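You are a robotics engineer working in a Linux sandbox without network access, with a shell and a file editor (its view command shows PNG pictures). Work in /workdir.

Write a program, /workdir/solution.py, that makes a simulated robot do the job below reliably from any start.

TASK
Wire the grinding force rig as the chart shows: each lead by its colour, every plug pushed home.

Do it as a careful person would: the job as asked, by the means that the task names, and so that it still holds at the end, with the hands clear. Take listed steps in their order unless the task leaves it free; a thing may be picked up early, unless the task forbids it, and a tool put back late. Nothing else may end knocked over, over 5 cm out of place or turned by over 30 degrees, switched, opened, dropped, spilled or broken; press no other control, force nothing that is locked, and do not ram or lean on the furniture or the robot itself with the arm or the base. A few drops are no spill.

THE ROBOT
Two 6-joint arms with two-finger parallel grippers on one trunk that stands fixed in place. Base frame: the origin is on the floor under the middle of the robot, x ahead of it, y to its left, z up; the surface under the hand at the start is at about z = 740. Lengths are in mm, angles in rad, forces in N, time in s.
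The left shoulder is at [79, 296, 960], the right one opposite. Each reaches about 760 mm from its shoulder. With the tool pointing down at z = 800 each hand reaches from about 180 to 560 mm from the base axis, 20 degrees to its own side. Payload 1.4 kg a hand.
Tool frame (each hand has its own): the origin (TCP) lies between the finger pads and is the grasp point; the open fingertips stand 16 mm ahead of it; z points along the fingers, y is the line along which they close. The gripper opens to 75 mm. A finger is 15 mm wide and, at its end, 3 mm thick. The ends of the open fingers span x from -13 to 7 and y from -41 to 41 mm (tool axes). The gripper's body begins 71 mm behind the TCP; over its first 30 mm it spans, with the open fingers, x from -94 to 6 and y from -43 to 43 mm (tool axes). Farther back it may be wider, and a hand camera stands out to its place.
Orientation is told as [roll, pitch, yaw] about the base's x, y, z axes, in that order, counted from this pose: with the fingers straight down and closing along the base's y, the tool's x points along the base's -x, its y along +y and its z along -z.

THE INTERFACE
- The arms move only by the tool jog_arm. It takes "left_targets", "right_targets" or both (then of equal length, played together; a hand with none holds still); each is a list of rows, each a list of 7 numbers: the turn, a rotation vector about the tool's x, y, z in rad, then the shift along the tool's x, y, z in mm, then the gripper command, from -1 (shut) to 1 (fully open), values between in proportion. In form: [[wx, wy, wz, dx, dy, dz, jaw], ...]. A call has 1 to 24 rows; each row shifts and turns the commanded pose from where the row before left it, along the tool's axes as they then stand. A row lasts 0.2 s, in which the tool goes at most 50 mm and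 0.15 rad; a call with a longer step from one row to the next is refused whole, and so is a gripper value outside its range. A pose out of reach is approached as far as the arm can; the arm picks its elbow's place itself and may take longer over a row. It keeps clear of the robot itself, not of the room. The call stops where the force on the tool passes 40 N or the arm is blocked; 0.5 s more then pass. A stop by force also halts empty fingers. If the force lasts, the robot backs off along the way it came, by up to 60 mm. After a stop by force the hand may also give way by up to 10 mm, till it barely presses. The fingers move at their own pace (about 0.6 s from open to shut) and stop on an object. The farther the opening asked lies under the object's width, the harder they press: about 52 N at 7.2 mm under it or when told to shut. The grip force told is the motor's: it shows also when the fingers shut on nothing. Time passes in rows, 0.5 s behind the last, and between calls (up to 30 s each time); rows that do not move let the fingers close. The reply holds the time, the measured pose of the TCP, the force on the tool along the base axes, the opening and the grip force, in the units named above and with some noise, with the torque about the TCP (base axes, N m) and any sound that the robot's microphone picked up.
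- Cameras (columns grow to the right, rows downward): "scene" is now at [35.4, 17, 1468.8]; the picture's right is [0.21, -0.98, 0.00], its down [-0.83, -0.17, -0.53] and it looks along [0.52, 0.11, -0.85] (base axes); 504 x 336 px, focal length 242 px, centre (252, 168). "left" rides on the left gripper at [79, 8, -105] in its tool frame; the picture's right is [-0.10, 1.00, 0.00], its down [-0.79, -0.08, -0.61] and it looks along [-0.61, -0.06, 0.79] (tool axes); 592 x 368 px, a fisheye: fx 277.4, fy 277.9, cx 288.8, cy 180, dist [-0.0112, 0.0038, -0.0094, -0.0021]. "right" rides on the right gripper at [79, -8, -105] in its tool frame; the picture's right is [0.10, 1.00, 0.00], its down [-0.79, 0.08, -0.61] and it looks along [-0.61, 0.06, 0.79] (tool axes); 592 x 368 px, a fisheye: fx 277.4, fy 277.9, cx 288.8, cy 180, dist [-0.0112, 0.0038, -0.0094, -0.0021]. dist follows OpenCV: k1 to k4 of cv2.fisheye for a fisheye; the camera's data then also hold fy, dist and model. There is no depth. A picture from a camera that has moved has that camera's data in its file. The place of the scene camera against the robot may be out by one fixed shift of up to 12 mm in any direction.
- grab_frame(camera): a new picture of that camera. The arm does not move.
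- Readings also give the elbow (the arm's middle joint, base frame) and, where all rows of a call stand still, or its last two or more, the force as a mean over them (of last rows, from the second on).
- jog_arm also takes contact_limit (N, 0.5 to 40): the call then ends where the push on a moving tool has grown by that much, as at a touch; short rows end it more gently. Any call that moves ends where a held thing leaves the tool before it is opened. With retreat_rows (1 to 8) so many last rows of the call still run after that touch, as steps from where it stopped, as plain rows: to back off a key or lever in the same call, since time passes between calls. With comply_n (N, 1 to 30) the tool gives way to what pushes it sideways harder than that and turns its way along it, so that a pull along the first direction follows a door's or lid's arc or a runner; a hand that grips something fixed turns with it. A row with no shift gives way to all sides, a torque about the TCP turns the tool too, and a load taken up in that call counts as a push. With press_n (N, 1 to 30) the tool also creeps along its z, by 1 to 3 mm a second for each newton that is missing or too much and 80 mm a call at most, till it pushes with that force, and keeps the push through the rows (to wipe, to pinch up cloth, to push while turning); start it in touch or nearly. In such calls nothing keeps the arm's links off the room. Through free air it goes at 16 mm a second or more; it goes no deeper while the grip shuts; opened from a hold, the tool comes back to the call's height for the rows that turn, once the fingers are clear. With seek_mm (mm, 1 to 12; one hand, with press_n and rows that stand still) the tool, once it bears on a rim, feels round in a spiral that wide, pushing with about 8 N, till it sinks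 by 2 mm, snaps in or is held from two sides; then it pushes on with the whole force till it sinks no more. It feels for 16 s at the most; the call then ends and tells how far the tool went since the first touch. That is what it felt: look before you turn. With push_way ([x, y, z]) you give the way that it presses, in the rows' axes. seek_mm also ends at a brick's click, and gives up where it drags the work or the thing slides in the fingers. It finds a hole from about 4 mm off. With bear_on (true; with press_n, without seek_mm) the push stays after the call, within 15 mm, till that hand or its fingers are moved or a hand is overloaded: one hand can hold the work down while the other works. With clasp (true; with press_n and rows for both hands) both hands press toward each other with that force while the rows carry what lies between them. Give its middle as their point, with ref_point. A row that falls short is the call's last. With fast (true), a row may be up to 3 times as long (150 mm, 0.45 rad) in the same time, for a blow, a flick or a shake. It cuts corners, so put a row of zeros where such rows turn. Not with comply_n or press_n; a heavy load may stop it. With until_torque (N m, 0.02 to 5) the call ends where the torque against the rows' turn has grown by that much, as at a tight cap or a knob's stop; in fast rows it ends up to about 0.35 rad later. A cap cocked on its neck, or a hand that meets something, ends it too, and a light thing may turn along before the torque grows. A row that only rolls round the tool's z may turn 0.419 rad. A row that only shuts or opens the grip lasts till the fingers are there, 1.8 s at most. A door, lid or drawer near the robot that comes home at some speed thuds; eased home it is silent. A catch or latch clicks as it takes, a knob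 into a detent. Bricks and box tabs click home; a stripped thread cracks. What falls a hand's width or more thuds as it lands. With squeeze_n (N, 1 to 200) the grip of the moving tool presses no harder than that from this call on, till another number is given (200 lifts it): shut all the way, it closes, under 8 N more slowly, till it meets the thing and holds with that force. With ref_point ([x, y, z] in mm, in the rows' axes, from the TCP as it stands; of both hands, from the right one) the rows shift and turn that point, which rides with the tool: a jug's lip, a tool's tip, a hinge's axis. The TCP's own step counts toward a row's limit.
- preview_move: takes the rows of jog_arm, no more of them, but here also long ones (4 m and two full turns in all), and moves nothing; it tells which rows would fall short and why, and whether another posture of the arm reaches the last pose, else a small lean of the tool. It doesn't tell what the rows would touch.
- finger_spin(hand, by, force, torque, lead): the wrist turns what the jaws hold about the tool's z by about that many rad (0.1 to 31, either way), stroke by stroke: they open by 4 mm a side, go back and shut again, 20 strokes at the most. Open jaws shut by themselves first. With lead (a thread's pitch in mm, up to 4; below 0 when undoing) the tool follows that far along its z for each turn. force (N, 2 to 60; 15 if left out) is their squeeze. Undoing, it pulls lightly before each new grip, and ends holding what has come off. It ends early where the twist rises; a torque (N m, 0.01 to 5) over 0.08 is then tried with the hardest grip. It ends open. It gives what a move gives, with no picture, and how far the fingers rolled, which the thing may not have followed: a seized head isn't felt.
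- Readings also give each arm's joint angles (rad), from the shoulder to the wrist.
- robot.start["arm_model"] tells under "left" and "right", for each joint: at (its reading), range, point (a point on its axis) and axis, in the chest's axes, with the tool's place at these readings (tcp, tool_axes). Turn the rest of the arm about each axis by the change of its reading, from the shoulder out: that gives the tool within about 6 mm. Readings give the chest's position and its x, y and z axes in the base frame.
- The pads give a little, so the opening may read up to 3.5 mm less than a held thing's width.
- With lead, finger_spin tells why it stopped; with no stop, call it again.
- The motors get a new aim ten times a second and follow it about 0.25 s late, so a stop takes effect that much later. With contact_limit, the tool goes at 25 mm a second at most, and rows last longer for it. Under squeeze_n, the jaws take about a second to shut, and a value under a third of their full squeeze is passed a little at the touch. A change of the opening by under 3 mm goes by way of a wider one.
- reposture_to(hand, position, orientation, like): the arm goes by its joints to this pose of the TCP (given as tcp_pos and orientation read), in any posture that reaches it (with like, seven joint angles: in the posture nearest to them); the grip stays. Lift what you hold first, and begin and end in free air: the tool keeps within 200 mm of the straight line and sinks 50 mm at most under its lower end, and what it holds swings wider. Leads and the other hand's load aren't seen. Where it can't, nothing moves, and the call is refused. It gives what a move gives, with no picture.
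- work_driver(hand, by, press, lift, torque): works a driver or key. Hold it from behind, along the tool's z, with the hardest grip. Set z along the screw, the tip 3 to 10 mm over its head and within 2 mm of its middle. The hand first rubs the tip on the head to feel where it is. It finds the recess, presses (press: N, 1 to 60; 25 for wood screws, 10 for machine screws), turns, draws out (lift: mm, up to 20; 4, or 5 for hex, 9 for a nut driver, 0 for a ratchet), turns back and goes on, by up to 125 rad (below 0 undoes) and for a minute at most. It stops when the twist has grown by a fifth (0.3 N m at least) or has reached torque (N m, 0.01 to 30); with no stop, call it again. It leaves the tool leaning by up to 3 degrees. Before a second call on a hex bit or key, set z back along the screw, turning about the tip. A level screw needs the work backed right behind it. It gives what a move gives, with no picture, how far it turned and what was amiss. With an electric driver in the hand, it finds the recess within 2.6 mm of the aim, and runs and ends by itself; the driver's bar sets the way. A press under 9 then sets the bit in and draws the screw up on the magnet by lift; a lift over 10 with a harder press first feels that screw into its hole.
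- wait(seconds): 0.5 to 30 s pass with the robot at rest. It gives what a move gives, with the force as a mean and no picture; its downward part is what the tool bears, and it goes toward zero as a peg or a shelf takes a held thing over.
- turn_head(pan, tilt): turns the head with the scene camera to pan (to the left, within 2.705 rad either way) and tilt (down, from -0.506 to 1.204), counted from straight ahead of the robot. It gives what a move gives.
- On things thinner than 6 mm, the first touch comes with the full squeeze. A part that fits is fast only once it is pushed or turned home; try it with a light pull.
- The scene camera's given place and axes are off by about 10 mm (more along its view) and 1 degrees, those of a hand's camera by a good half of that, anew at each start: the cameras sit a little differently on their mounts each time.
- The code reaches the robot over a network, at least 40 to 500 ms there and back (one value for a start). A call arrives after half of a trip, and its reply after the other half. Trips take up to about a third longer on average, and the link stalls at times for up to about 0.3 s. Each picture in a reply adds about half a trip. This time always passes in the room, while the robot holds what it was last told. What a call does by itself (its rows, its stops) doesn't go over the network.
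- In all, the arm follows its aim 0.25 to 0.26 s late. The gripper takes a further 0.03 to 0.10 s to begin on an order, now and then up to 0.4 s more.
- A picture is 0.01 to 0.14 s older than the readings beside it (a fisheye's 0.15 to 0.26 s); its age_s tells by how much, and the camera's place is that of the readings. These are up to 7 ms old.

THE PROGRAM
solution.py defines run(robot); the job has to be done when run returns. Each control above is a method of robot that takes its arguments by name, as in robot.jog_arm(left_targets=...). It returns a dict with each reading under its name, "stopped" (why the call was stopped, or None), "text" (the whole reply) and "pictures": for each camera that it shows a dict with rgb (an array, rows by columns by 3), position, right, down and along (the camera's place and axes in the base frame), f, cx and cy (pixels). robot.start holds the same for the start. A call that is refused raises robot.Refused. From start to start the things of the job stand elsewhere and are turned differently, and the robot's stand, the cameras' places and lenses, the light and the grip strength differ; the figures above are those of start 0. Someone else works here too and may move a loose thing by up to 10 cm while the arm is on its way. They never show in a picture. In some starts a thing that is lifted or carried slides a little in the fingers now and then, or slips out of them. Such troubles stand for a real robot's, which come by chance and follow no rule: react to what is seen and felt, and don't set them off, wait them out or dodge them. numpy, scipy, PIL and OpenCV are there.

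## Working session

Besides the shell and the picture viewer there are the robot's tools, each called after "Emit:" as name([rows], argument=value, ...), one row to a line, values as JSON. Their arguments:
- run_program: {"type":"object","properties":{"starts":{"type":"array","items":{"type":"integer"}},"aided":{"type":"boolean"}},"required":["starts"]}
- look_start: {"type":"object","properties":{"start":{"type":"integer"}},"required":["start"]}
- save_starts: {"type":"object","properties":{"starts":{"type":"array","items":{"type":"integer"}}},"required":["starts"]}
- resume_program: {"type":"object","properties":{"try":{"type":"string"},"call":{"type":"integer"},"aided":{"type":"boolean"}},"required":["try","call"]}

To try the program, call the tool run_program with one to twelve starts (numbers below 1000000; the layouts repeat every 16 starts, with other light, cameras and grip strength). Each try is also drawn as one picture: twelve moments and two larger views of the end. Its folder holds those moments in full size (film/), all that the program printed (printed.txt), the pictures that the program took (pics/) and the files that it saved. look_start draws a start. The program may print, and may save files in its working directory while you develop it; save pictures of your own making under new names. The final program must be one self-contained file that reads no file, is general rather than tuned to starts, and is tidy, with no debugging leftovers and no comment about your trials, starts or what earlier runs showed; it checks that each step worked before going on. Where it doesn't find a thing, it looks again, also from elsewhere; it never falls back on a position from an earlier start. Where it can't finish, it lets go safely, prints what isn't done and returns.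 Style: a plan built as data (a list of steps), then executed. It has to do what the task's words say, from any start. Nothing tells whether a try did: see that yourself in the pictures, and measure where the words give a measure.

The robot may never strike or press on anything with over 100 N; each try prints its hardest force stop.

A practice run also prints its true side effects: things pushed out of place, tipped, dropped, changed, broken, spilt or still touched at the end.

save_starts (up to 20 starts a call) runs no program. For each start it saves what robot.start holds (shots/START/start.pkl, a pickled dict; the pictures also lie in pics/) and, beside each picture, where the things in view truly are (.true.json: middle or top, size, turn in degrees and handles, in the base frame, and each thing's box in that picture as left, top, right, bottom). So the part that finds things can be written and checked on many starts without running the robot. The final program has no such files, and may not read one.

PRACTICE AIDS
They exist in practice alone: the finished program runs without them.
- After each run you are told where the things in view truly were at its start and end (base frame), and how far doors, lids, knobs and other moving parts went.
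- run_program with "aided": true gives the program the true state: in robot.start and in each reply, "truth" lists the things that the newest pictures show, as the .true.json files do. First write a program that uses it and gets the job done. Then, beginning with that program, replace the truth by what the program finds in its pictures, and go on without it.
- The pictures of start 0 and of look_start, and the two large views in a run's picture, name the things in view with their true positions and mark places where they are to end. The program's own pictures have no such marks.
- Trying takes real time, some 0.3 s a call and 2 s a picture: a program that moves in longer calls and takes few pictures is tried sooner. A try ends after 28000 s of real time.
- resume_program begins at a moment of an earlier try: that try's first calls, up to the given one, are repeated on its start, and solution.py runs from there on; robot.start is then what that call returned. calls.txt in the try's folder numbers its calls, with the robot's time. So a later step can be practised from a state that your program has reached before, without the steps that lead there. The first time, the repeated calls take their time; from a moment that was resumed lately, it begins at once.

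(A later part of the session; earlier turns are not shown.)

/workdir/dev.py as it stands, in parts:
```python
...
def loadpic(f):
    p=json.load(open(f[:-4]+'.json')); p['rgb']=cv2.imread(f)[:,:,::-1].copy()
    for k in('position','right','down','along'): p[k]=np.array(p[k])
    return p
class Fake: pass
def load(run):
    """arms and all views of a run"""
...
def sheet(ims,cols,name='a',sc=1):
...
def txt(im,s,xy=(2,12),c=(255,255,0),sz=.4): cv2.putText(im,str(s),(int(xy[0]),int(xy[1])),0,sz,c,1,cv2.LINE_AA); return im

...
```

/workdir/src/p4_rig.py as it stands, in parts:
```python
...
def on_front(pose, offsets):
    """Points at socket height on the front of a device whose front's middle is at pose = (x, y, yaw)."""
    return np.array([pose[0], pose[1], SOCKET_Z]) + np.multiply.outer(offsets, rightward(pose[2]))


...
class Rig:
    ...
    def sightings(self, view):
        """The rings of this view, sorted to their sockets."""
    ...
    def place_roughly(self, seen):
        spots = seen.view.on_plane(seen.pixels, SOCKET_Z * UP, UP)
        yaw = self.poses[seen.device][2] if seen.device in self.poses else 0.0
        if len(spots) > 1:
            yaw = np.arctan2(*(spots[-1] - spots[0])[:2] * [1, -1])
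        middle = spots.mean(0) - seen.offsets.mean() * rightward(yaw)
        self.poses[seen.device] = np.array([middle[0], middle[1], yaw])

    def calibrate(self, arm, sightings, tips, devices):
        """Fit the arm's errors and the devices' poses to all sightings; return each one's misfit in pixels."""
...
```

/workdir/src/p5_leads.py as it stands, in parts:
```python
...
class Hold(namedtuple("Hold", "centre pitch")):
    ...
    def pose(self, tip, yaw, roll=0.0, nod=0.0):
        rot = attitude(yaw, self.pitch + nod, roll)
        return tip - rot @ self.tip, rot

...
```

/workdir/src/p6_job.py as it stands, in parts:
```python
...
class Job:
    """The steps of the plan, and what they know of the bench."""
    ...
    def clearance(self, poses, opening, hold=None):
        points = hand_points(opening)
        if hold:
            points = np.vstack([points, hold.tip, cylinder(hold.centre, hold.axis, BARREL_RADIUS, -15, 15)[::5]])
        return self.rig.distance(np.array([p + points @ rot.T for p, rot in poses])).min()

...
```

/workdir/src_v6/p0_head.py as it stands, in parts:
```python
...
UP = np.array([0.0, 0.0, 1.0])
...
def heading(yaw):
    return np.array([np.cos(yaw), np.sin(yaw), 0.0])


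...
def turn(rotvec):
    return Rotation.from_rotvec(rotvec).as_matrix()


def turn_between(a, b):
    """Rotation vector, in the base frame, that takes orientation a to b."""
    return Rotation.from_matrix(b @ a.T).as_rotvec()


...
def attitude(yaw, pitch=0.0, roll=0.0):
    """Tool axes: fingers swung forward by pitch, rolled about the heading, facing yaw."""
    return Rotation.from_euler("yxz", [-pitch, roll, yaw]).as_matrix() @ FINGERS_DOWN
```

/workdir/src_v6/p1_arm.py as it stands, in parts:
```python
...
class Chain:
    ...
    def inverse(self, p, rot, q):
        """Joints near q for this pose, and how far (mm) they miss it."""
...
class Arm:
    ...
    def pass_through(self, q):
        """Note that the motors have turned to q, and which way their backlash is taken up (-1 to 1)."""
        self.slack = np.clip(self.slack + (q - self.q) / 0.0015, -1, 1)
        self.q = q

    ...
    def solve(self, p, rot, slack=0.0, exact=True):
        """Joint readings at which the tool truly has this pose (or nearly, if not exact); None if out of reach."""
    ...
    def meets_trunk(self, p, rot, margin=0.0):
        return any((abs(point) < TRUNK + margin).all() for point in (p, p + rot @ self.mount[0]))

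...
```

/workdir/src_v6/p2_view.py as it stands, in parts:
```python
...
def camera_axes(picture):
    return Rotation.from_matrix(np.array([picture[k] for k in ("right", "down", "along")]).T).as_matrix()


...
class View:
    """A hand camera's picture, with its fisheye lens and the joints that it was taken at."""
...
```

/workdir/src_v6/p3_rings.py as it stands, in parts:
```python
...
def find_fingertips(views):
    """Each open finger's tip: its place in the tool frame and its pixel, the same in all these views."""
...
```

Emit:
run_program(starts=[78,79,80,81,82,83,84,85,86,87,88,89])

```text
start 78: the program ran to its end; ended at 662 s after 541 calls; force stops 0; side effects: none; picture: runs/058_start78/film.png
truly, at the start (base frame, mm): red lead middle [465.0, 372.0, 742.0]; red plug middle [473.0, 576.0, 746.0], turned -2.0 degrees; red plug middle [457.0, 167.0, 746.0], turned -2.0 degrees; green lead middle [483.0, 296.0, 742.0]; green plug middle [503.0, 500.0, 746.0], turned -6.0 degrees; green plug middle [463.0, 93.0, 746.0], turned -6.0 degrees; blue lead middle [393.0, 287.0, 742.0]; blue plug middle [380.0, 492.0, 746.0], turned 4.0 degrees; blue plug middle [406.0, 83.0, 746.0], turned 4.0 degrees; white lead middle [470.0, -188.0, 742.0]; white plug middle [482.0, -44.0, 746.0], turned -4.0 degrees; white plug middle [459.0, -333.0, 746.0], turned -5.0 degrees; yellow lead middle [445.0, -119.0, 742.0]; yellow plug middle [462.0, 25.0, 746.0], turned -6.0 degrees; yellow plug middle [429.0, -263.0, 746.0], turned -6.0 degrees; amplifier middle [601.0, 148.0, 782.0], turned -88.0 degrees
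truly, at the end (base frame, mm): red lead middle [433.0, 312.0, 757.0]; red plug middle [533.0, 442.0, 779.0], turned -91.0 degrees; red plug middle [495.0, 179.0, 780.0], turned 95.0 degrees; green lead middle [429.0, 265.0, 760.0]; green plug middle [527.0, 397.0, 780.0], turned -91.0 degrees; green plug middle [497.0, 134.0, 780.0], turned 94.0 degrees; blue lead middle [401.0, 283.0, 759.0]; blue plug middle [520.0, 352.0, 780.0], turned -93.0 degrees; blue plug middle [493.0, 224.0, 780.0], turned 94.0 degrees; white lead middle [422.0, -2.0, 771.0]; white plug middle [499.0, 64.0, 780.0], turned -87.0 degrees; white plug middle [501.0, -50.0, 780.0], turned 89.0 degrees; yellow lead middle [421.0, -196.0, 768.0]; yellow plug middle [497.0, -120.0, 780.0], turned -93.0 degrees; yellow plug middle [491.0, -261.0, 779.0], turned 94.0 degrees

start 79: the program ran to its end; ended at 586 s after 463 calls; force stops 1, the hardest at 40 N; side effects: none; picture: runs/058_start79/film.png
truly, at the start (base frame, mm): red lead middle [414.0, 251.0, 742.0]; red plug middle [408.0, 456.0, 746.0], turned 2.0 degrees; red plug middle [420.0, 47.0, 746.0], turned 2.0 degrees; green lead middle [298.0, 135.0, 744.0]; green plug middle [255.0, 326.0, 747.0], turned 23.0 degrees; green plug middle [305.0, -67.0, 746.0], turned 4.0 degrees; blue lead middle [307.0, 298.0, 742.0]; blue plug middle [342.0, 497.0, 746.0], turned -9.0 degrees; blue plug middle [254.0, 101.0, 746.0], turned -12.0 degrees; white lead middle [299.0, -100.0, 742.0]; white plug middle [318.0, 42.0, 746.0], turned -10.0 degrees; white plug middle [266.0, -242.0, 746.0], turned -10.0 degrees; yellow lead middle [359.0, -178.0, 742.0]; yellow plug middle [403.0, -40.0, 746.0], turned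 -18.0 degrees; yellow plug middle [316.0, -316.0, 746.0], turned -18.0 degrees; logger middle [522.0, -129.0, 782.0], turned -94.0 degrees
truly, at the end (base frame, mm): red lead middle [384.0, 225.0, 758.0]; red plug middle [500.0, 344.0, 780.0], turned -72.0 degrees; red plug middle [460.0, 130.0, 780.0], turned 92.0 degrees; green lead middle [391.0, 183.0, 762.0]; green plug middle [514.0, 301.0, 780.0], turned -70.0 degrees; green plug middle [461.0, 85.0, 780.0], turned 91.0 degrees; blue lead middle [389.0, 216.0, 761.0]; blue plug middle [528.0, 258.0, 780.0], turned -73.0 degrees; blue plug middle [459.0, 175.0, 780.0], turned 92.0 degrees; white lead middle [377.0, -43.0, 772.0]; white plug middle [461.0, 15.0, 780.0], turned -89.0 degrees; white plug middle [450.0, -88.0, 780.0], turned 84.0 degrees; yellow lead middle [380.0, -240.0, 770.0]; yellow plug middle [444.0, -158.0, 780.0], turned -92.0 degrees; yellow plug middle [457.0, -305.0, 780.0], turned 99.0 degrees

start 80: the program ran to its end; ended at 577 s after 472 calls; force stops 0; side effects: none; picture: runs/058_start80/film.png
truly, at the start (base frame, mm): red lead middle [459.0, 341.0, 742.0]; red plug middle [459.0, 546.0, 746.0], turned 0.0 degrees; red plug middle [459.0, 136.0, 746.0], turned 0.0 degrees; green lead middle [328.0, 187.0, 742.0]; green plug middle [307.0, 390.0, 746.0], turned 4.0 degrees; green plug middle [345.0, -16.0, 746.0], turned 6.0 degrees; blue lead middle [339.0, 290.0, 744.0]; blue plug middle [382.0, 482.0, 746.0], turned 0.0 degrees; blue plug middle [305.0, 99.0, 746.0], turned 6.0 degrees; white lead middle [439.0, -79.0, 750.0]; white plug middle [423.0, 65.0, 746.0], turned 6.0 degrees; white plug middle [454.0, -223.0, 747.0],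 turned 5.0 degrees; yellow lead middle [452.0, -172.0, 742.0]; yellow plug middle [447.0, -27.0, 746.0], turned 2.0 degrees; yellow plug middle [458.0, -317.0, 746.0], turned 2.0 degrees; heat probe middle [554.0, -262.0, 803.0], turned -104.0 degrees
truly, at the end (base frame, mm): red lead middle [434.0, 308.0, 758.0]; red plug middle [543.0, 435.0, 779.0], turned -90.0 degrees; red plug middle [485.0, 171.0, 779.0], turned 97.0 degrees; green lead middle [431.0, 259.0, 768.0]; green plug middle [539.0, 391.0, 780.0], turned -93.0 degrees; green plug middle [488.0, 126.0, 780.0], turned 97.0 degrees; blue lead middle [404.0, 280.0, 758.0]; blue plug middle [534.0, 346.0, 780.0], turned -91.0 degrees; blue plug middle [482.0, 215.0, 780.0], turned 97.0 degrees; white lead middle [411.0, -9.0, 782.0]; white plug middle [493.0, 56.0, 780.0], turned -84.0 degrees; white plug middle [480.0, -50.0, 780.0], turned -85.0 degrees; yellow lead middle [412.0, -189.0, 770.0]; yellow plug middle [486.0, -119.0, 780.0], turned -85.0 degrees; yellow plug middle [491.0, -246.0, 780.0], turned 77.0 degrees

start 81: the program ran to its end; ended at 695 s after 471 calls; force stops 0; side effects: none; picture: runs/058_start81/film.png
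truly, at the start (base frame, mm): red lead middle [427.0, 315.0, 742.0]; red plug middle [432.0, 519.0, 746.0], turned -1.0 degrees; red plug middle [422.0, 110.0, 746.0], turned -1.0 degrees; green lead middle [379.0, 282.0, 742.0]; green plug middle [395.0, 486.0, 746.0], turned -4.0 degrees; green plug middle [364.0, 77.0, 746.0], turned -4.0 degrees; blue lead middle [292.0, 309.0, 742.0]; blue plug middle [285.0, 514.0, 746.0], turned 2.0 degrees; blue plug middle [299.0, 104.0, 746.0], turned 2.0 degrees; white lead middle [438.0, -154.0, 742.0]; white plug middle [418.0, -11.0, 746.0], turned 8.0 degrees; white plug middle [459.0, -298.0, 746.0], turned 8.0 degrees; yellow lead middle [345.0, -163.0, 742.0]; yellow plug middle [335.0, -19.0, 746.0], turned 4.0 degrees; yellow plug middle [355.0, -307.0, 746.0], turned 4.0 degrees; logger middle [536.0, -85.0, 782.0], turned -90.0 degrees
truly, at the end (base frame, mm): red lead middle [420.0, 321.0, 758.0]; red plug middle [528.0, 440.0, 780.0], turned -105.0 degrees; red plug middle [467.0, 178.0, 779.0], turned 85.0 degrees; green lead middle [408.0, 277.0, 760.0]; green plug middle [513.0, 398.0, 780.0], turned -107.0 degrees; green plug middle [461.0, 133.0, 779.0], turned 85.0 degrees; blue lead middle [382.0, 299.0, 759.0]; blue plug middle [498.0, 355.0, 780.0], turned -107.0 degrees; blue plug middle [474.0, 222.0, 779.0], turned 88.0 degrees; white lead middle [380.0, -3.0, 770.0]; white plug middle [450.0, 63.0, 780.0], turned -98.0 degrees; white plug middle [461.0, -50.0, 780.0], turned 89.0 degrees; yellow lead middle [408.0, -194.0, 767.0]; yellow plug middle [461.0, -120.0, 780.0], turned -90.0 degrees; yellow plug middle [500.0, -240.0, 779.0], turned 85.0 degrees; worn cup wheel middle [376.0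, -890.0, 760.0], turned -90.0 degrees

start 82: the program ran to its end; ended at 727 s after 493 calls; force stops 0; side effects: none; picture: runs/058_start82/film.png
truly, at the start (base frame, mm): red lead middle [485.0, 125.0, 742.0]; red plug middle [510.0, 328.0, 746.0], turned -7.0 degrees; red plug middle [460.0, -78.0, 746.0], turned -7.0 degrees; green lead middle [432.0, 111.0, 742.0]; green plug middle [443.0, 316.0, 746.0], turned -3.0 degrees; green plug middle [421.0, -93.0, 746.0], turned -3.0 degrees; blue lead middle [348.0, 86.0, 742.0]; blue plug middle [326.0, 289.0, 746.0], turned 6.0 degrees; blue plug middle [369.0, -118.0, 746.0], turned 6.0 degrees; white lead middle [505.0, -380.0, 742.0]; white plug middle [537.0, -239.0, 746.0], turned -13.0 degrees; white plug middle [472.0, -521.0, 746.0], turned -13.0 degrees; yellow lead middle [399.0, -392.0, 742.0]; yellow plug middle [416.0, -248.0, 746.0], turned -7.0 degrees; yellow plug middle [381.0, -536.0, 746.0], turned -7.0 degrees; force plate middle [590.0, 169.0, 789.0], turned -80.0 degrees
truly, at the end (base frame, mm): red lead middle [423.0, 71.0, 760.0]; red plug middle [513.0, 202.0, 780.0], turned -80.0 degrees; red plug middle [520.0, -30.0, 780.0], turned 90.0 degrees; green lead middle [426.0, 28.0, 760.0]; green plug middle [520.0, 157.0, 780.0], turned -77.0 degrees; green plug middle [520.0, -75.0, 780.0], turned 92.0 degrees; blue lead middle [417.0, 45.0, 760.0]; blue plug middle [528.0, 113.0, 779.0], turned -77.0 degrees; blue plug middle [520.0, 15.0, 780.0], turned 90.0 degrees; white lead middle [470.0, -218.0, 768.0]; white plug middle [519.0, -145.0, 780.0], turned -86.0 degrees; white plug middle [566.0, -246.0, 780.0], turned 95.0 degrees; yellow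 lead middle [475.0, -390.0, 770.0]; yellow plug middle [572.0, -315.0, 780.0], turned -83.0 degrees; yellow plug middle [518.0, -450.0, 780.0], turned 102.0 degrees

start 83: the program ran to its end; ended at 698 s after 481 calls; force stops 1, the hardest at 40 N; side effects: none; picture: runs/058_start83/film.png
truly, at the start (base frame, mm): red lead middle [442.0, 271.0, 742.0]; red plug middle [450.0, 476.0, 746.0], turned -2.0 degrees; red plug middle [434.0, 67.0, 746.0], turned -2.0 degrees; green lead middle [390.0, 301.0, 742.0]; green plug middle [404.0, 505.0, 746.0], turned -4.0 degrees; green plug middle [376.0, 97.0, 746.0], turned -4.0 degrees; blue lead middle [274.0, 222.0, 742.0]; blue plug middle [241.0, 424.0, 746.0], turned 9.0 degrees; blue plug middle [307.0, 20.0, 746.0], turned 9.0 degrees; white lead middle [339.0, -137.0, 746.0]; white plug middle [358.0, 6.0, 746.0], turned -8.0 degrees; white plug middle [319.0, -281.0, 746.0], turned -8.0 degrees; yellow lead middle [358.0, -255.0, 742.0]; yellow plug middle [356.0, -111.0, 746.0], turned 1.0 degrees; yellow plug middle [359.0, -400.0, 746.0], turned 1.0 degrees; force plate middle [559.0, 321.0, 789.0], turned -84.0 degrees
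truly, at the end (base frame, mm): red lead middle [377.0, 240.0, 759.0]; red plug middle [484.0, 359.0, 780.0], turned -82.0 degrees; red plug middle [460.0, 133.0, 779.0], turned 90.0 degrees; green lead middle [378.0, 195.0, 762.0]; green plug middle [489.0, 314.0, 780.0], turned -84.0 degrees; green plug middle [458.0, 88.0, 780.0], turned 88.0 degrees; blue lead middle [370.0, 216.0, 761.0]; blue plug middle [494.0, 269.0, 780.0], turned -86.0 degrees; blue plug middle [463.0, 177.0, 780.0], turned 87.0 degrees; white lead middle [375.0, -29.0, 774.0]; white plug middle [454.0, 18.0, 780.0], turned -93.0 degrees; white plug middle [451.0, -87.0, 780.0], turned 83.0 degrees; yellow lead middle [368.0, -218.0, 765.0]; yellow plug middle [442.0, -157.0, 779.0], turned -93.0 degrees; yellow plug middle [445.0, -270.0, 779.0], turned 79.0 degrees

start 84: the program ran to its end; ended at 611 s after 376 calls; force stops 0; side effects: none; picture: runs/058_start84/film.png
truly, at the start (base frame, mm): red lead middle [523.0, 335.0, 742.0]; red plug middle [565.0, 536.0, 746.0], turned -11.0 degrees; red plug middle [481.0, 135.0, 746.0], turned -12.0 degrees; green lead middle [419.0, 265.0, 742.0]; green plug middle [420.0, 469.0, 746.0], turned 0.0 degrees; green plug middle [418.0, 60.0, 746.0], turned 0.0 degrees; blue lead middle [354.0, 337.0, 742.0]; blue plug middle [392.0, 538.0, 746.0], turned -11.0 degrees; blue plug middle [315.0, 136.0, 746.0], turned -11.0 degrees; white lead middle [350.0, -122.0, 742.0]; white plug middle [343.0, 22.0, 746.0], turned 3.0 degrees; white plug middle [358.0, -267.0, 746.0], turned 3.0 degrees; yellow lead middle [385.0, -54.0, 742.0]; yellow plug middle [375.0, 90.0, 746.0], turned 4.0 degrees; yellow plug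 middle [394.0, -199.0, 746.0], turned 4.0 degrees; amplifier middle [618.0, 122.0, 782.0], turned -91.0 degrees
truly, at the end (base frame, mm): red lead middle [523.0, 335.0, 742.0]; red plug middle [565.0, 536.0, 746.0], turned -11.0 degrees; red plug middle [481.0, 135.0, 746.0], turned -12.0 degrees; green lead middle [439.0, 214.0, 759.0]; green plug middle [548.0, 349.0, 781.0], turned -55.0 degrees; green plug middle [512.0, 114.0, 780.0], turned 91.0 degrees; blue lead middle [441.0, 248.0, 760.0]; blue plug middle [573.0, 312.0, 780.0], turned -58.0 degrees; blue plug middle [513.0, 204.0, 780.0], turned 93.0 degrees; white lead middle [425.0, -8.0, 770.0]; white plug middle [511.0, 43.0, 780.0], turned -89.0 degrees; white plug middle [499.0, -51.0, 780.0], turned 95.0 degrees; yellow lead middle [452.0, -208.0, 771.0]; yellow plug middle [502.0, -121.0, 780.0], turned -87.0 degrees; yellow plug middle [543.0, -255.0, 780.0], turned 101.0 degrees
The force plate stands on the red lead, which has to be freed by hand.
Not done: the red lead is not in socket X of the force plate.
Not done: the red lead is not in socket B of the amplifier.

start 85: the program ran to its end; ended at 746 s after 496 calls; force stops 0; side effects: none; picture: runs/058_start85/film.png
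truly, at the start (base frame, mm): red lead middle [469.0, 192.0, 742.0]; red plug middle [469.0, 396.0, 746.0], turned 0.0 degrees; red plug middle [469.0, -13.0, 746.0], turned 0.0 degrees; green lead middle [339.0, 17.0, 744.0]; green plug middle [296.0, 213.0, 747.0], turned 19.0 degrees; green plug middle [366.0, -184.0, 746.0], turned 11.0 degrees; blue lead middle [366.0, 200.0, 742.0]; blue plug middle [407.0, 397.0, 746.0], turned -10.0 degrees; blue plug middle [296.0, 9.0, 746.0], turned -20.0 degrees; white lead middle [496.0, -350.0, 742.0]; white plug middle [485.0, -205.0, 746.0], turned 5.0 degrees; white plug middle [508.0, -494.0, 746.0], turned 5.0 degrees; yellow lead middle [355.0, -251.0, 742.0]; yellow plug middle [320.0, -110.0, 746.0], turned 14.0 degrees; yellow plug middle [389.0, -391.0, 746.0], turned 14.0 degrees; logger middle [602.0, -251.0, 782.0], turned -85.0 degrees
truly, at the end (base frame, mm): red lead middle [425.0, 125.0, 758.0]; red plug middle [524.0, 265.0, 780.0], turned -79.0 degrees; red plug middle [492.0, 2.0, 780.0], turned 97.0 degrees; green lead middle [428.0, 81.0, 763.0]; green plug middle [529.0, 221.0, 780.0], turned -80.0 degrees; green plug middle [496.0, -43.0, 780.0], turned 97.0 degrees; blue lead middle [406.0, 106.0, 758.0]; blue plug middle [535.0, 176.0, 780.0], turned -81.0 degrees; blue plug middle [487.0, 47.0, 780.0], turned 98.0 degrees; white lead middle [439.0, -188.0, 769.0]; white plug middle [503.0, -113.0, 780.0], turned -80.0 degrees; white plug middle [524.0, -223.0, 780.0], turned 96.0 degrees; yellow lead middle [457.0, -359.0, 769.0]; yellow plug middle [530.0, -293.0, 780.0], turned -84.0 degrees; yellow plug middle [539.0, -403.0, 780.0], turned 87.0 degrees

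start 86: the program ran to its end; ended at 388 s after 318 calls; force stops 0; side effects: none; picture: runs/058_start86/film.png
truly, at the start (base frame, mm): red lead middle [431.0, 126.0, 742.0]; red plug middle [437.0, 331.0, 746.0], turned -2.0 degrees; red plug middle [425.0, -78.0, 746.0], turned -2.0 degrees; green lead middle [302.0, 29.0, 743.0]; green plug middle [360.0, 222.0, 749.0], turned 18.0 degrees; green plug middle [244.0, -163.0, 746.0], turned -17.0 degrees; blue lead middle [340.0, 201.0, 743.0]; blue plug middle [382.0, 395.0, 746.0], turned -7.0 degrees; blue plug middle [345.0, 14.0, 747.0], turned 17.0 degrees; white lead middle [416.0, -351.0, 742.0]; white plug middle [418.0, -207.0, 746.0], turned 0.0 degrees; white plug middle [414.0, -496.0, 746.0], turned -1.0 degrees; yellow lead middle [419.0, -356.0, 744.0]; yellow plug middle [367.0, -220.0, 746.0], turned 16.0 degrees; yellow plug middle [477.0, -490.0, 746.0], turned 21.0 degrees; logger middle [505.0, -238.0, 782.0], turned -91.0 degrees
truly, at the end (base frame, mm): red lead middle [380.0, 135.0, 758.0]; red plug middle [490.0, 269.0, 780.0], turned -68.0 degrees; red plug middle [449.0, 23.0, 780.0], turned 95.0 degrees; green lead middle [389.0, 91.0, 762.0]; green plug middle [504.0, 226.0, 780.0], turned -72.0 degrees; green plug middle [451.0, -22.0, 780.0], turned 96.0 degrees; blue lead middle [379.0, 118.0, 761.0]; blue plug middle [519.0, 184.0, 780.0], turned -71.0 degrees; blue plug middle [446.0, 68.0, 780.0], turned 93.0 degrees; white lead middle [416.0, -351.0, 742.0]; white plug middle [418.0, -207.0, 746.0], turned 0.0 degrees; white plug middle [414.0, -496.0, 746.0], turned -1.0 degrees; yellow lead middle [419.0, -356.0, 744.0]; yellow plug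 middle [367.0, -220.0, 746.0], turned 16.0 degrees; yellow plug middle [477.0, -490.0, 746.0], turned 21.0 degrees; heat probe middle [496.0, -395.0, 804.0], turned -86.0 degrees
survey right: no clear way for the right arm
survey right: no clear way for the right arm
survey right: no clear way for the right arm
Not done: the white lead is not in socket OUT of the amplifier.
Not done: the white lead is not in socket FORCE of the logger.
Not done: the yellow lead is not in socket HEAT of the logger.
Not done: the yellow lead is not in socket OUT of the heat probe.

start 87: the program ran to its end; ended at 709 s after 527 calls; force stops 0; side effects: none; picture: runs/058_start87/film.png
truly, at the start (base frame, mm): red lead middle [463.0, 225.0, 742.0]; red plug middle [470.0, 430.0, 746.0], turned -2.0 degrees; red plug middle [455.0, 20.0, 746.0], turned -2.0 degrees; green lead middle [421.0, 200.0, 742.0]; green plug middle [421.0, 405.0, 746.0], turned 0.0 degrees; green plug middle [421.0, -5.0, 746.0], turned 0.0 degrees; blue lead middle [373.0, 102.0, 742.0]; blue plug middle [384.0, 306.0, 746.0], turned -3.0 degrees; blue plug middle [363.0, -103.0, 746.0], turned -3.0 degrees; white lead middle [485.0, -306.0, 742.0]; white plug middle [470.0, -162.0, 746.0], turned 6.0 degrees; white plug middle [500.0, -450.0, 746.0], turned 6.0 degrees; yellow lead middle [434.0, -244.0, 742.0]; yellow plug middle [424.0, -99.0, 746.0], turned 4.0 degrees; yellow plug middle [444.0, -388.0, 746.0], turned 4.0 degrees; force plate middle [559.0, 257.0, 789.0], turned -86.0 degrees
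truly, at the end (base frame, mm): red lead middle [408.0, 163.0, 760.0]; red plug middle [485.0, 297.0, 779.0], turned -85.0 degrees; red plug middle [512.0, 58.0, 780.0], turned 98.0 degrees; green lead middle [412.0, 118.0, 759.0]; green plug middle [489.0, 252.0, 780.0], turned -83.0 degrees; green plug middle [516.0, 13.0, 780.0], turned 98.0 degrees; blue lead middle [395.0, 132.0, 759.0]; blue plug middle [492.0, 208.0, 779.0], turned -82.0 degrees; blue plug middle [508.0, 103.0, 779.0], turned 98.0 degrees; white lead middle [433.0, -113.0, 769.0]; white plug middle [521.0, -56.0, 780.0], turned -79.0 degrees; white plug middle [500.0, -142.0, 780.0], turned 88.0 degrees; yellow lead middle [424.0, -274.0, 767.0]; yellow plug middle [499.0, -212.0, 780.0], turned -89.0 degrees; yellow plug middle [500.0, -317.0, 779.0], turned 78.0 degrees

start 88: the program ran to its end; ended at 582 s after 457 calls; force stops 1, the hardest at 40 N; side effects: none; picture: runs/058_start88/film.png
truly, at the start (base frame, mm): red lead middle [425.0, 214.0, 742.0]; red plug middle [432.0, 419.0, 746.0], turned -2.0 degrees; red plug middle [417.0, 10.0, 746.0], turned -2.0 degrees; green lead middle [389.0, 137.0, 742.0]; green plug middle [381.0, 341.0, 746.0], turned 2.0 degrees; green plug middle [397.0, -68.0, 746.0], turned 2.0 degrees; blue lead middle [310.0, 71.0, 742.0]; blue plug middle [308.0, 276.0, 746.0], turned 1.0 degrees; blue plug middle [312.0, -134.0, 746.0], turned 0.0 degrees; white lead middle [431.0, -297.0, 742.0]; white plug middle [425.0, -152.0, 746.0], turned 2.0 degrees; white plug middle [436.0, -442.0, 746.0], turned 2.0 degrees; yellow lead middle [339.0, -280.0, 742.0]; yellow plug middle [367.0, -138.0, 746.0], turned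 -11.0 degrees; yellow plug middle [310.0, -422.0, 746.0], turned -11.0 degrees; force plate middle [518.0, 253.0, 789.0], turned -78.0 degrees
truly, at the end (base frame, mm): red lead middle [372.0, 141.0, 758.0]; red plug middle [440.0, 283.0, 780.0], turned -70.0 degrees; red plug middle [481.0, 31.0, 780.0], turned 92.0 degrees; green lead middle [376.0, 95.0, 760.0]; green plug middle [449.0, 239.0, 780.0], turned -75.0 degrees; green plug middle [480.0, -14.0, 780.0], turned 91.0 degrees; blue lead middle [366.0, 109.0, 760.0]; blue plug middle [458.0, 195.0, 780.0], turned -76.0 degrees; blue plug middle [482.0, 76.0, 780.0], turned 89.0 degrees; white lead middle [402.0, -152.0, 770.0]; white plug middle [478.0, -84.0, 780.0], turned -90.0 degrees; white plug middle [479.0, -198.0, 780.0], turned 92.0 degrees; yellow lead middle [422.0, -354.0, 769.0]; yellow plug middle [482.0, -268.0, 780.0], turned -86.0 degrees; yellow plug middle [503.0, -406.0, 780.0], turned 98.0 degrees

start 89: the program ran to its end; ended at 661 s after 511 calls; force stops 0; side effects: none; picture: runs/058_start89/film.png
truly, at the start (base frame, mm): red lead middle [440.0, 238.0, 742.0]; red plug middle [429.0, 442.0, 746.0], turned 3.0 degrees; red plug middle [450.0, 33.0, 746.0], turned 3.0 degrees; green lead middle [289.0, 149.0, 742.0]; green plug middle [263.0, 352.0, 746.0], turned 7.0 degrees; green plug middle [314.0, -54.0, 746.0], turned 7.0 degrees; blue lead middle [348.0, 265.0, 742.0]; blue plug middle [305.0, 466.0, 746.0], turned 12.0 degrees; blue plug middle [390.0, 65.0, 746.0], turned 12.0 degrees; white lead middle [422.0, -195.0, 742.0]; white plug middle [413.0, -51.0, 746.0], turned 4.0 degrees; white plug middle [432.0, -339.0,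 746.0], turned 4.0 degrees; yellow lead middle [403.0, -282.0, 742.0]; yellow plug middle [361.0, -143.0, 746.0], turned 17.0 degrees; yellow plug middle [444.0, -420.0, 746.0], turned 16.0 degrees; heat probe middle [532.0, -319.0, 803.0], turned -100.0 degrees
truly, at the end (base frame, mm): red lead middle [393.0, 239.0, 759.0]; red plug middle [507.0, 367.0, 780.0], turned -69.0 degrees; red plug middle [463.0, 135.0, 780.0], turned 91.0 degrees; green lead middle [399.0, 198.0, 766.0]; green plug middle [521.0, 325.0, 780.0], turned -70.0 degrees; green plug middle [462.0, 90.0, 780.0], turned 93.0 degrees; blue lead middle [395.0, 228.0, 760.0]; blue plug middle [536.0, 282.0, 780.0], turned -70.0 degrees; blue plug middle [463.0, 180.0, 780.0], turned 90.0 degrees; white lead middle [378.0, -46.0, 769.0]; white plug middle [462.0, 20.0, 780.0], turned -86.0 degrees; white plug middle [446.0, -98.0, 780.0], turned 89.0 degrees; yellow lead middle [382.0, -246.0, 769.0]; yellow plug middle [443.0, -168.0, 779.0], turned -87.0 degrees; yellow plug middle [468.0, -307.0, 780.0], turned 81.0 degrees
```

```bash
cd /workdir; ls runs/058_start86/pics | grep png | head -40 | tr '\n' ' '; sed -n 1,70p runs/058_start86/calls.txt | tr '\n' ';'; python3 - <<'E'
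from dev import *
fs=sorted(glob.glob('runs/058_start86/pics/*right.png'),key=lambda f:int(os.path.basename(f).split('_')[0]))
print(fs)
sheet([txt(np.ascontiguousarray(cv2.imread(f)[::-1,::-1,::-1]),os.path.basename(f)) for f in fs[:12]],3,sc=.9)
E
```

```text
000_left.png 000_right.png 000_scene.png 004_left.png 006_left.png 009_left.png 011_left.png 013_left.png 016_left.png 019_left.png 021_left.png 024_left.png 026_left.png 029_left.png 032_right.png 035_right.png 038_right.png 040_right.png 042_right.png 045_right.png 048_right.png 050_right.png 053_right.png 055_right.png 057_right.png 060_right.png 063_right.png 065_right.png 068_right.png 070_right.png 072_right.png 075_right.png 078_right.png 080_right.png 083_right.png 085_right.png 089_left.png 091_left.png 106_left.png 111_left.png 1 3.0 s jog_arm;2 5.7 s jog_arm;3 5.7 s grab_frame;4 8.3 s jog_arm;5 8.4 s grab_frame;6 11.2 s jog_arm;7 11.2 s grab_frame;8 13.5 s jog_arm;9 13.6 s grab_frame;10 16.1 s jog_arm;11 16.2 s grab_frame;12 20.8 s jog_arm;13 20.9 s grab_frame;14 23.4 s jog_arm;15 23.5 s grab_frame;16 26.0 s jog_arm;17 26.1 s grab_frame;18 30.1 s jog_arm;19 30.1 s grab_frame;20 32.9 s jog_arm;21 33.0 s grab_frame;22 35.6 s jog_arm;23 35.7 s grab_frame;24 38.2 s jog_arm;25 40.6 s jog_arm;26 40.7 s grab_frame;27 43.3 s jog_arm;28 43.4 s grab_frame;29 47.0 s jog_arm;30 47.0 s grab_frame;31 49.5 s jog_arm;32 49.6 s grab_frame;33 51.9 s jog_arm;34 52.0 s grab_frame;35 56.7 s jog_arm;36 56.8 s grab_frame;37 59.3 s jog_arm;38 59.4 s grab_frame;39 61.8 s jog_arm;40 61.9 s grab_frame;41 65.3 s jog_arm;42 65.4 s grab_frame;43 67.9 s jog_arm;44 68.0 s grab_frame;45 70.3 s jog_arm;46 70.4 s grab_frame;47 75.0 s jog_arm;48 75.0 s grab_frame;49 77.6 s jog_arm;50 77.7 s grab_frame;51 80.1 s jog_arm;52 80.2 s grab_frame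;53 83.7 s jog_arm;54 83.8 s grab_frame;55 86.2 s jog_arm;56 86.3 s grab_frame;57 88.6 s jog_arm;58 88.7 s grab_frame;59 93.2 s jog_arm;60 93.3 s grab_frame;61 95.9 s jog_arm;62 96.0 s grab_frame;63 98.9 s jog_arm;64 99.0 s grab_frame;65 101.8 s jog_arm;66 101.9 s grab_frame;67 103.9 s jog_arm;68 104.0 s grab_frame;69 106.8 s jog_arm;70 109.6 s jog_arm;['runs/058_start86/pics/000_right.png', 'runs/058_start86/pics/032_right.png', 'runs/058_start86/pics/035_right.png', 'runs/058_start86/pics/038_right.png', 'runs/058_start86/pics/040_right.png', 'runs/058_start86/pics/042_right.png', 'runs/058_start86/pics/045_right.png', 'runs/058_start86/pics/048_right.png', 'runs/058_start86/pics/050_right.png', 'runs/058_start86/pics/053_right.png', 'runs/058_start86/pics/055_right.png', 'runs/058_start86/pics/057_right.png', 'runs/058_start86/pics/060_right.png', 'runs/058_start86/pics/063_right.png', 'runs/058_start86/pics/065_right.png', 'runs/058_start86/pics/068_right.png', 'runs/058_start86/pics/070_right.png', 'runs/058_start86/pics/072_right.png', 'runs/058_start86/pics/075_right.png', 'runs/058_start86/pics/078_right.png', 'runs/058_start86/pics/080_right.png', 'runs/058_start86/pics/083_right.png', 'runs/058_start86/pics/085_right.png']
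```

View /workdir/v/a.png

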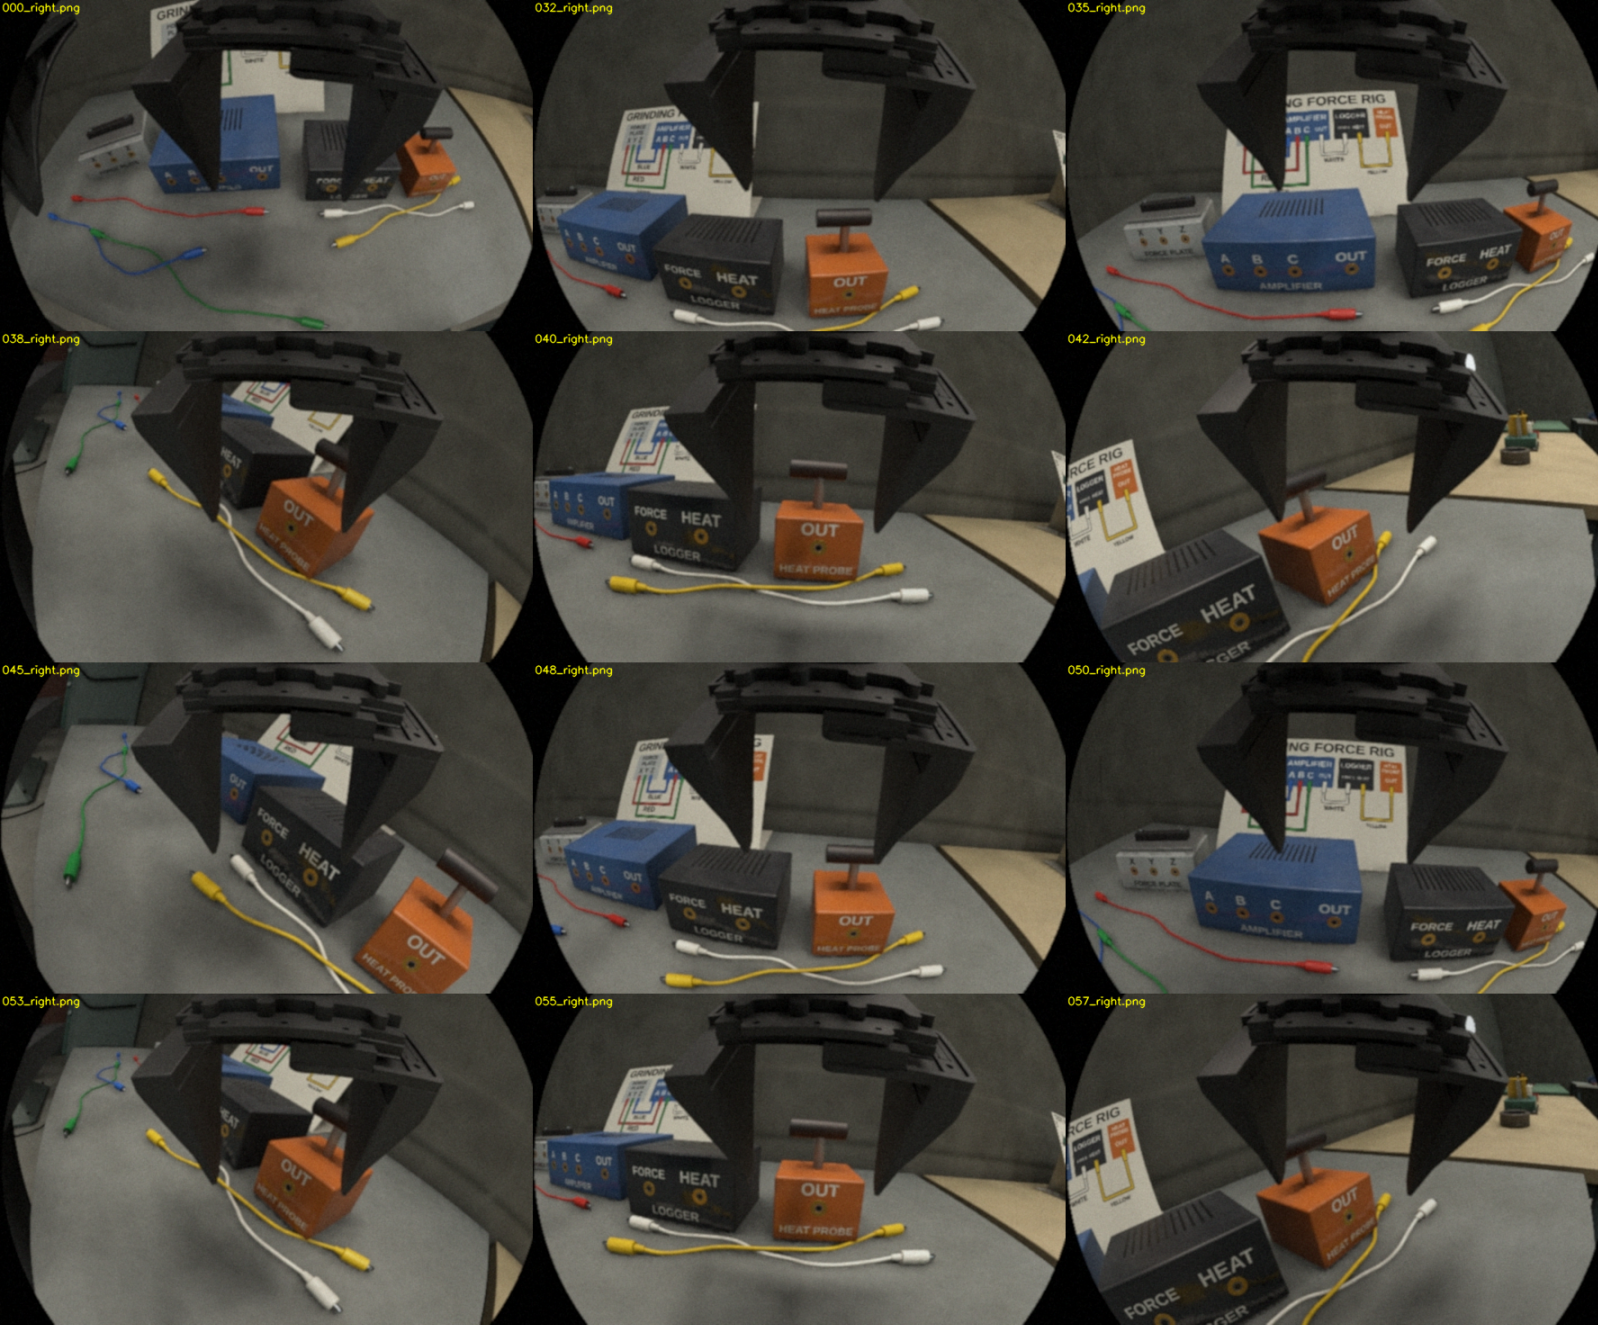

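```bash
cd /workdir; cat > t_sv.py <<'E'
from dev import *
log,st=pickle.load(open('runs/057_start46/log.pkl','rb'))
d='runs/058_start86'
st=dict(st); st['pictures']={c:loadpic(f'runs/057_start46/pics/000_{c}.png') for c in('left','right','scene')}
rb=Fake(); rb.start=st; job=Job(rb); arm=job.arms['right']; rig=job.rig
views=[]
for n in (32,35,38,40,42,45):
    p=loadpic(f'{d}/pics/{n:03d}_right.png'); rot=camera_axes(p)@arm.mount[1].T
    arm.pass_through(arm.chain.inverse(p['position']-rot@arm.mount[0],rot,arm.chain.home)[0]); v=View(p,arm,arm.q,arm.slack); views.append(v)
    for s in rig.sightings(v):
        if s.device not in rig.poses: rig.place_roughly(s)
S=[s for v in views[:5] for s in rig.sightings(v)]
print(rig.calibrate(arm,S,find_fingertips(views),sorted({s.device for s in S}))); print(rig.poses, arm.pose[0])
swing,rise,pitch,roll=0,.36,.75,0
middle, yaw = on_front(rig.poses['logger'], 0.0), rig.poses['logger'][2] / 2
rot = attitude(yaw + 1.25 * swing, pitch, roll)
for distance in (250, 290, 340):
    camera = middle + distance * (np.sin(rise) * UP - np.cos(rise) * heading(yaw + swing))
    goal = camera - rot @ arm.mount[0], rot
    print(distance,camera,goal[0],arm.solve(*goal) is not None, job.clearance([goal],75))
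    start=arm.pose
    for back,height in [(0,0),(0, 815), (40, 815), (0, 850), (40, 850),(80, 830), (0, 930), (80, 930)]:
        way = [(np.array([p[0] - back, p[1], max(p[2], height)]), rot) for p, rot in (start, goal)] + [goal]
        between = [(p0 + (p1 - p0) * k, turn(turn_between(rot0, rot1) * k) @ rot0) for (p0, rot0), (p1, rot1) in zip([start] + way, way) for k in np.linspace(0.1, 1, 10)]
        print('  ',back,height,round(job.clearance(between,75),1),[int(arm.meets_trunk(*p,-6)) for p in between[10:]].count(1),[int(arm.solve(*p,exact=False) is not None) for p in between[9::5]])
E
python3 t_sv.py
```

```text
[0.32 0.12 0.1  0.2  0.29 0.39 0.54 0.47]
{'logger': array([ 443.72, -242.66,   -0.03]), 'heat probe': array([ 442.7 , -402.47,    0.  ]), 'amplifier': array([467.69, -16.6 ,   0.05])} [ 357.25 -290.74  850.01]
250 [ 209.77 -239.28  868.07] [ 339.42 -234.12  845.74] True 90.5455102418683
   0 0 52.5 0 [1, 1, 1, 1, 1]
   0 815 52.5 0 [1, 1, 1, 1, 1]
   40 815 56.2 10 [1, 1, 0, 0, 1]
   0 850 52.5 0 [1, 1, 1, 1, 1]
   40 850 56.2 2 [1, 1, 0, 0, 1]
   80 830 59.8 10 [1, 1, 0, 0, 1]
   0 930 56.5 0 [1, 1, 1, 1, 1]
   80 930 63.3 0 [1, 1, 1, 1, 1]
290 [ 172.34 -238.74  882.16] [ 301.99 -233.58  859.83] True 129.83436656804125
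   0 0 52.5 0 [1, 1, 1, 1, 1]
   0 815 52.5 0 [1, 1, 1, 1, 1]
   40 815 56.2 0 [1, 1, 1, 1, 1]
   0 850 52.5 0 [1, 1, 1, 1, 1]
   40 850 56.2 0 [1, 1, 1, 1, 1]
   80 830 59.8 0 [1, 1, 0, 1, 1]
   0 930 56.5 0 [1, 1, 1, 1, 1]
   80 930 63.3 0 [1, 1, 1, 1, 1]
340 [ 125.55 -238.06  899.77] [ 255.2  -232.9   877.44] True 179.38570823401452
   0 0 52.5 0 [1, 1, 1, 1, 1]
   0 815 52.5 0 [1, 1, 1, 1, 1]
   40 815 56.2 0 [1, 1, 1, 1, 1]
   0 850 52.5 0 [1, 1, 1, 1, 1]
   40 850 56.2 0 [1, 1, 1, 1, 1]
   80 830 59.8 0 [1, 1, 1, 1, 1]
   0 930 56.5 0 [1, 1, 1, 1, 1]
   80 930 63.3 0 [1, 1, 1, 1, 1]
```

```bash
cd /workdir; grep -v "jog_arm$\|grab_frame$" runs/058_start{79,83,88}/calls.txt | head; for f in runs/03[5-9]*/trace.txt runs/04*/trace.txt runs/057*/trace.txt; do s=$(echo $f | sed 's/.*start//; s,/.*,,'); [ $((s%16)) = 4 ] && continue; grep -v "   lag" $f | grep -B1 -A1 "! .*passed its limit" | cut -c1-130 | sed "s,^,$s: ,"; done | head -80
```

```text
45:    near 6.7 -3.3 0.5 0.7869694
45:       ! 537 stopped in row 1 (left hand): the force on the tool passed its limit at 44 N (the readings are from after the stop); t
45: connect blue: the left arm was stopped: stopped in row 1 (left hand): the force on the tool passed its limit at 44 N (the readings
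45: --
45:    near 6.9 -1.4 -0.4 0.78293884
45:       ! 548 stopped in row 1 (left hand): the force on the tool passed its limit at 41 N (the readings are from after the stop); t
45: connect blue: the left arm was stopped: stopped in row 1 (left hand): the force on the tool passed its limit at 41 N (the readings
45: --
45:    down [0.12 0.09 3.17] -2.5 [-11.1, -11.0, 30.5] [ -2.36   0.68 -10.29]
45:       ! 579 stopped in row 1 (left hand): the force on the tool passed its limit at 40 N (the readings are from after the stop); t
45:    down [ 3.69 -1.75  3.  ] -2.5 [-11.1, -12.5, 32.0] [-5.31  3.41 -9.26]
61:    down 0 0 4.8 -2.5 [-2.8  8.3 16.8] [ -1.63   1.35 -28.68] 0.6
61:       ! 451 stopped in row 1 (left hand): the force on the tool passed its limit at 40 N (the readings are from after the stop); t
61:    hold 0.75 0.75 2.89
61: --
61:    down 0 0 2.8 -2.5 [-6.1 -8.  21.5] [ -0.37  -1.61 -12.16] 2.3
61:       ! 522 stopped in row 1 (left hand): the force on the tool passed its limit at 40 N (the readings are from after the stop); t
61:    hold -0.25 0.25 2.52
53:    width 11.8
53:       ! 519 stopped in row 3 (left hand): the force on the tool passed its limit at 40 N (the readings are from after the stop); t
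53: connect green: the left arm was stopped: stopped in row 3 (left hand): the force on the tool passed its limit at 40 N (the reading
53:       ! 521 stopped in row 5 (left hand): the force on the tool passed its limit at 40 N (the readings are from after the stop); t
53: green ('force plate', 'Y') [303.22 250.87 746.  ] 108 0.70910335 call 524 pic 106
53: --
53:    width 2.0
53:       ! 538 stopped in row 3 (left hand): the force on the tool passed its limit at 40 N (the readings are from after the stop); t
53: connect green: the left arm was stopped: stopped in row 3 (left hand): the force on the tool passed its limit at 40 N (the reading
56:    down 0 0 2.2 -2 [-4.2 -2.3 10.3] [ 2.1  -1.06 -6.65] 1.4
56:       ! 183 stopped in row 1 (left hand): the force on the tool passed its limit at 40 N (the readings are from after the stop); t
56:    down 0 0 2.7 -2 [-2.9 -0.9  6.9] [ 0.57 -0.7  -5.61] 1.4
```

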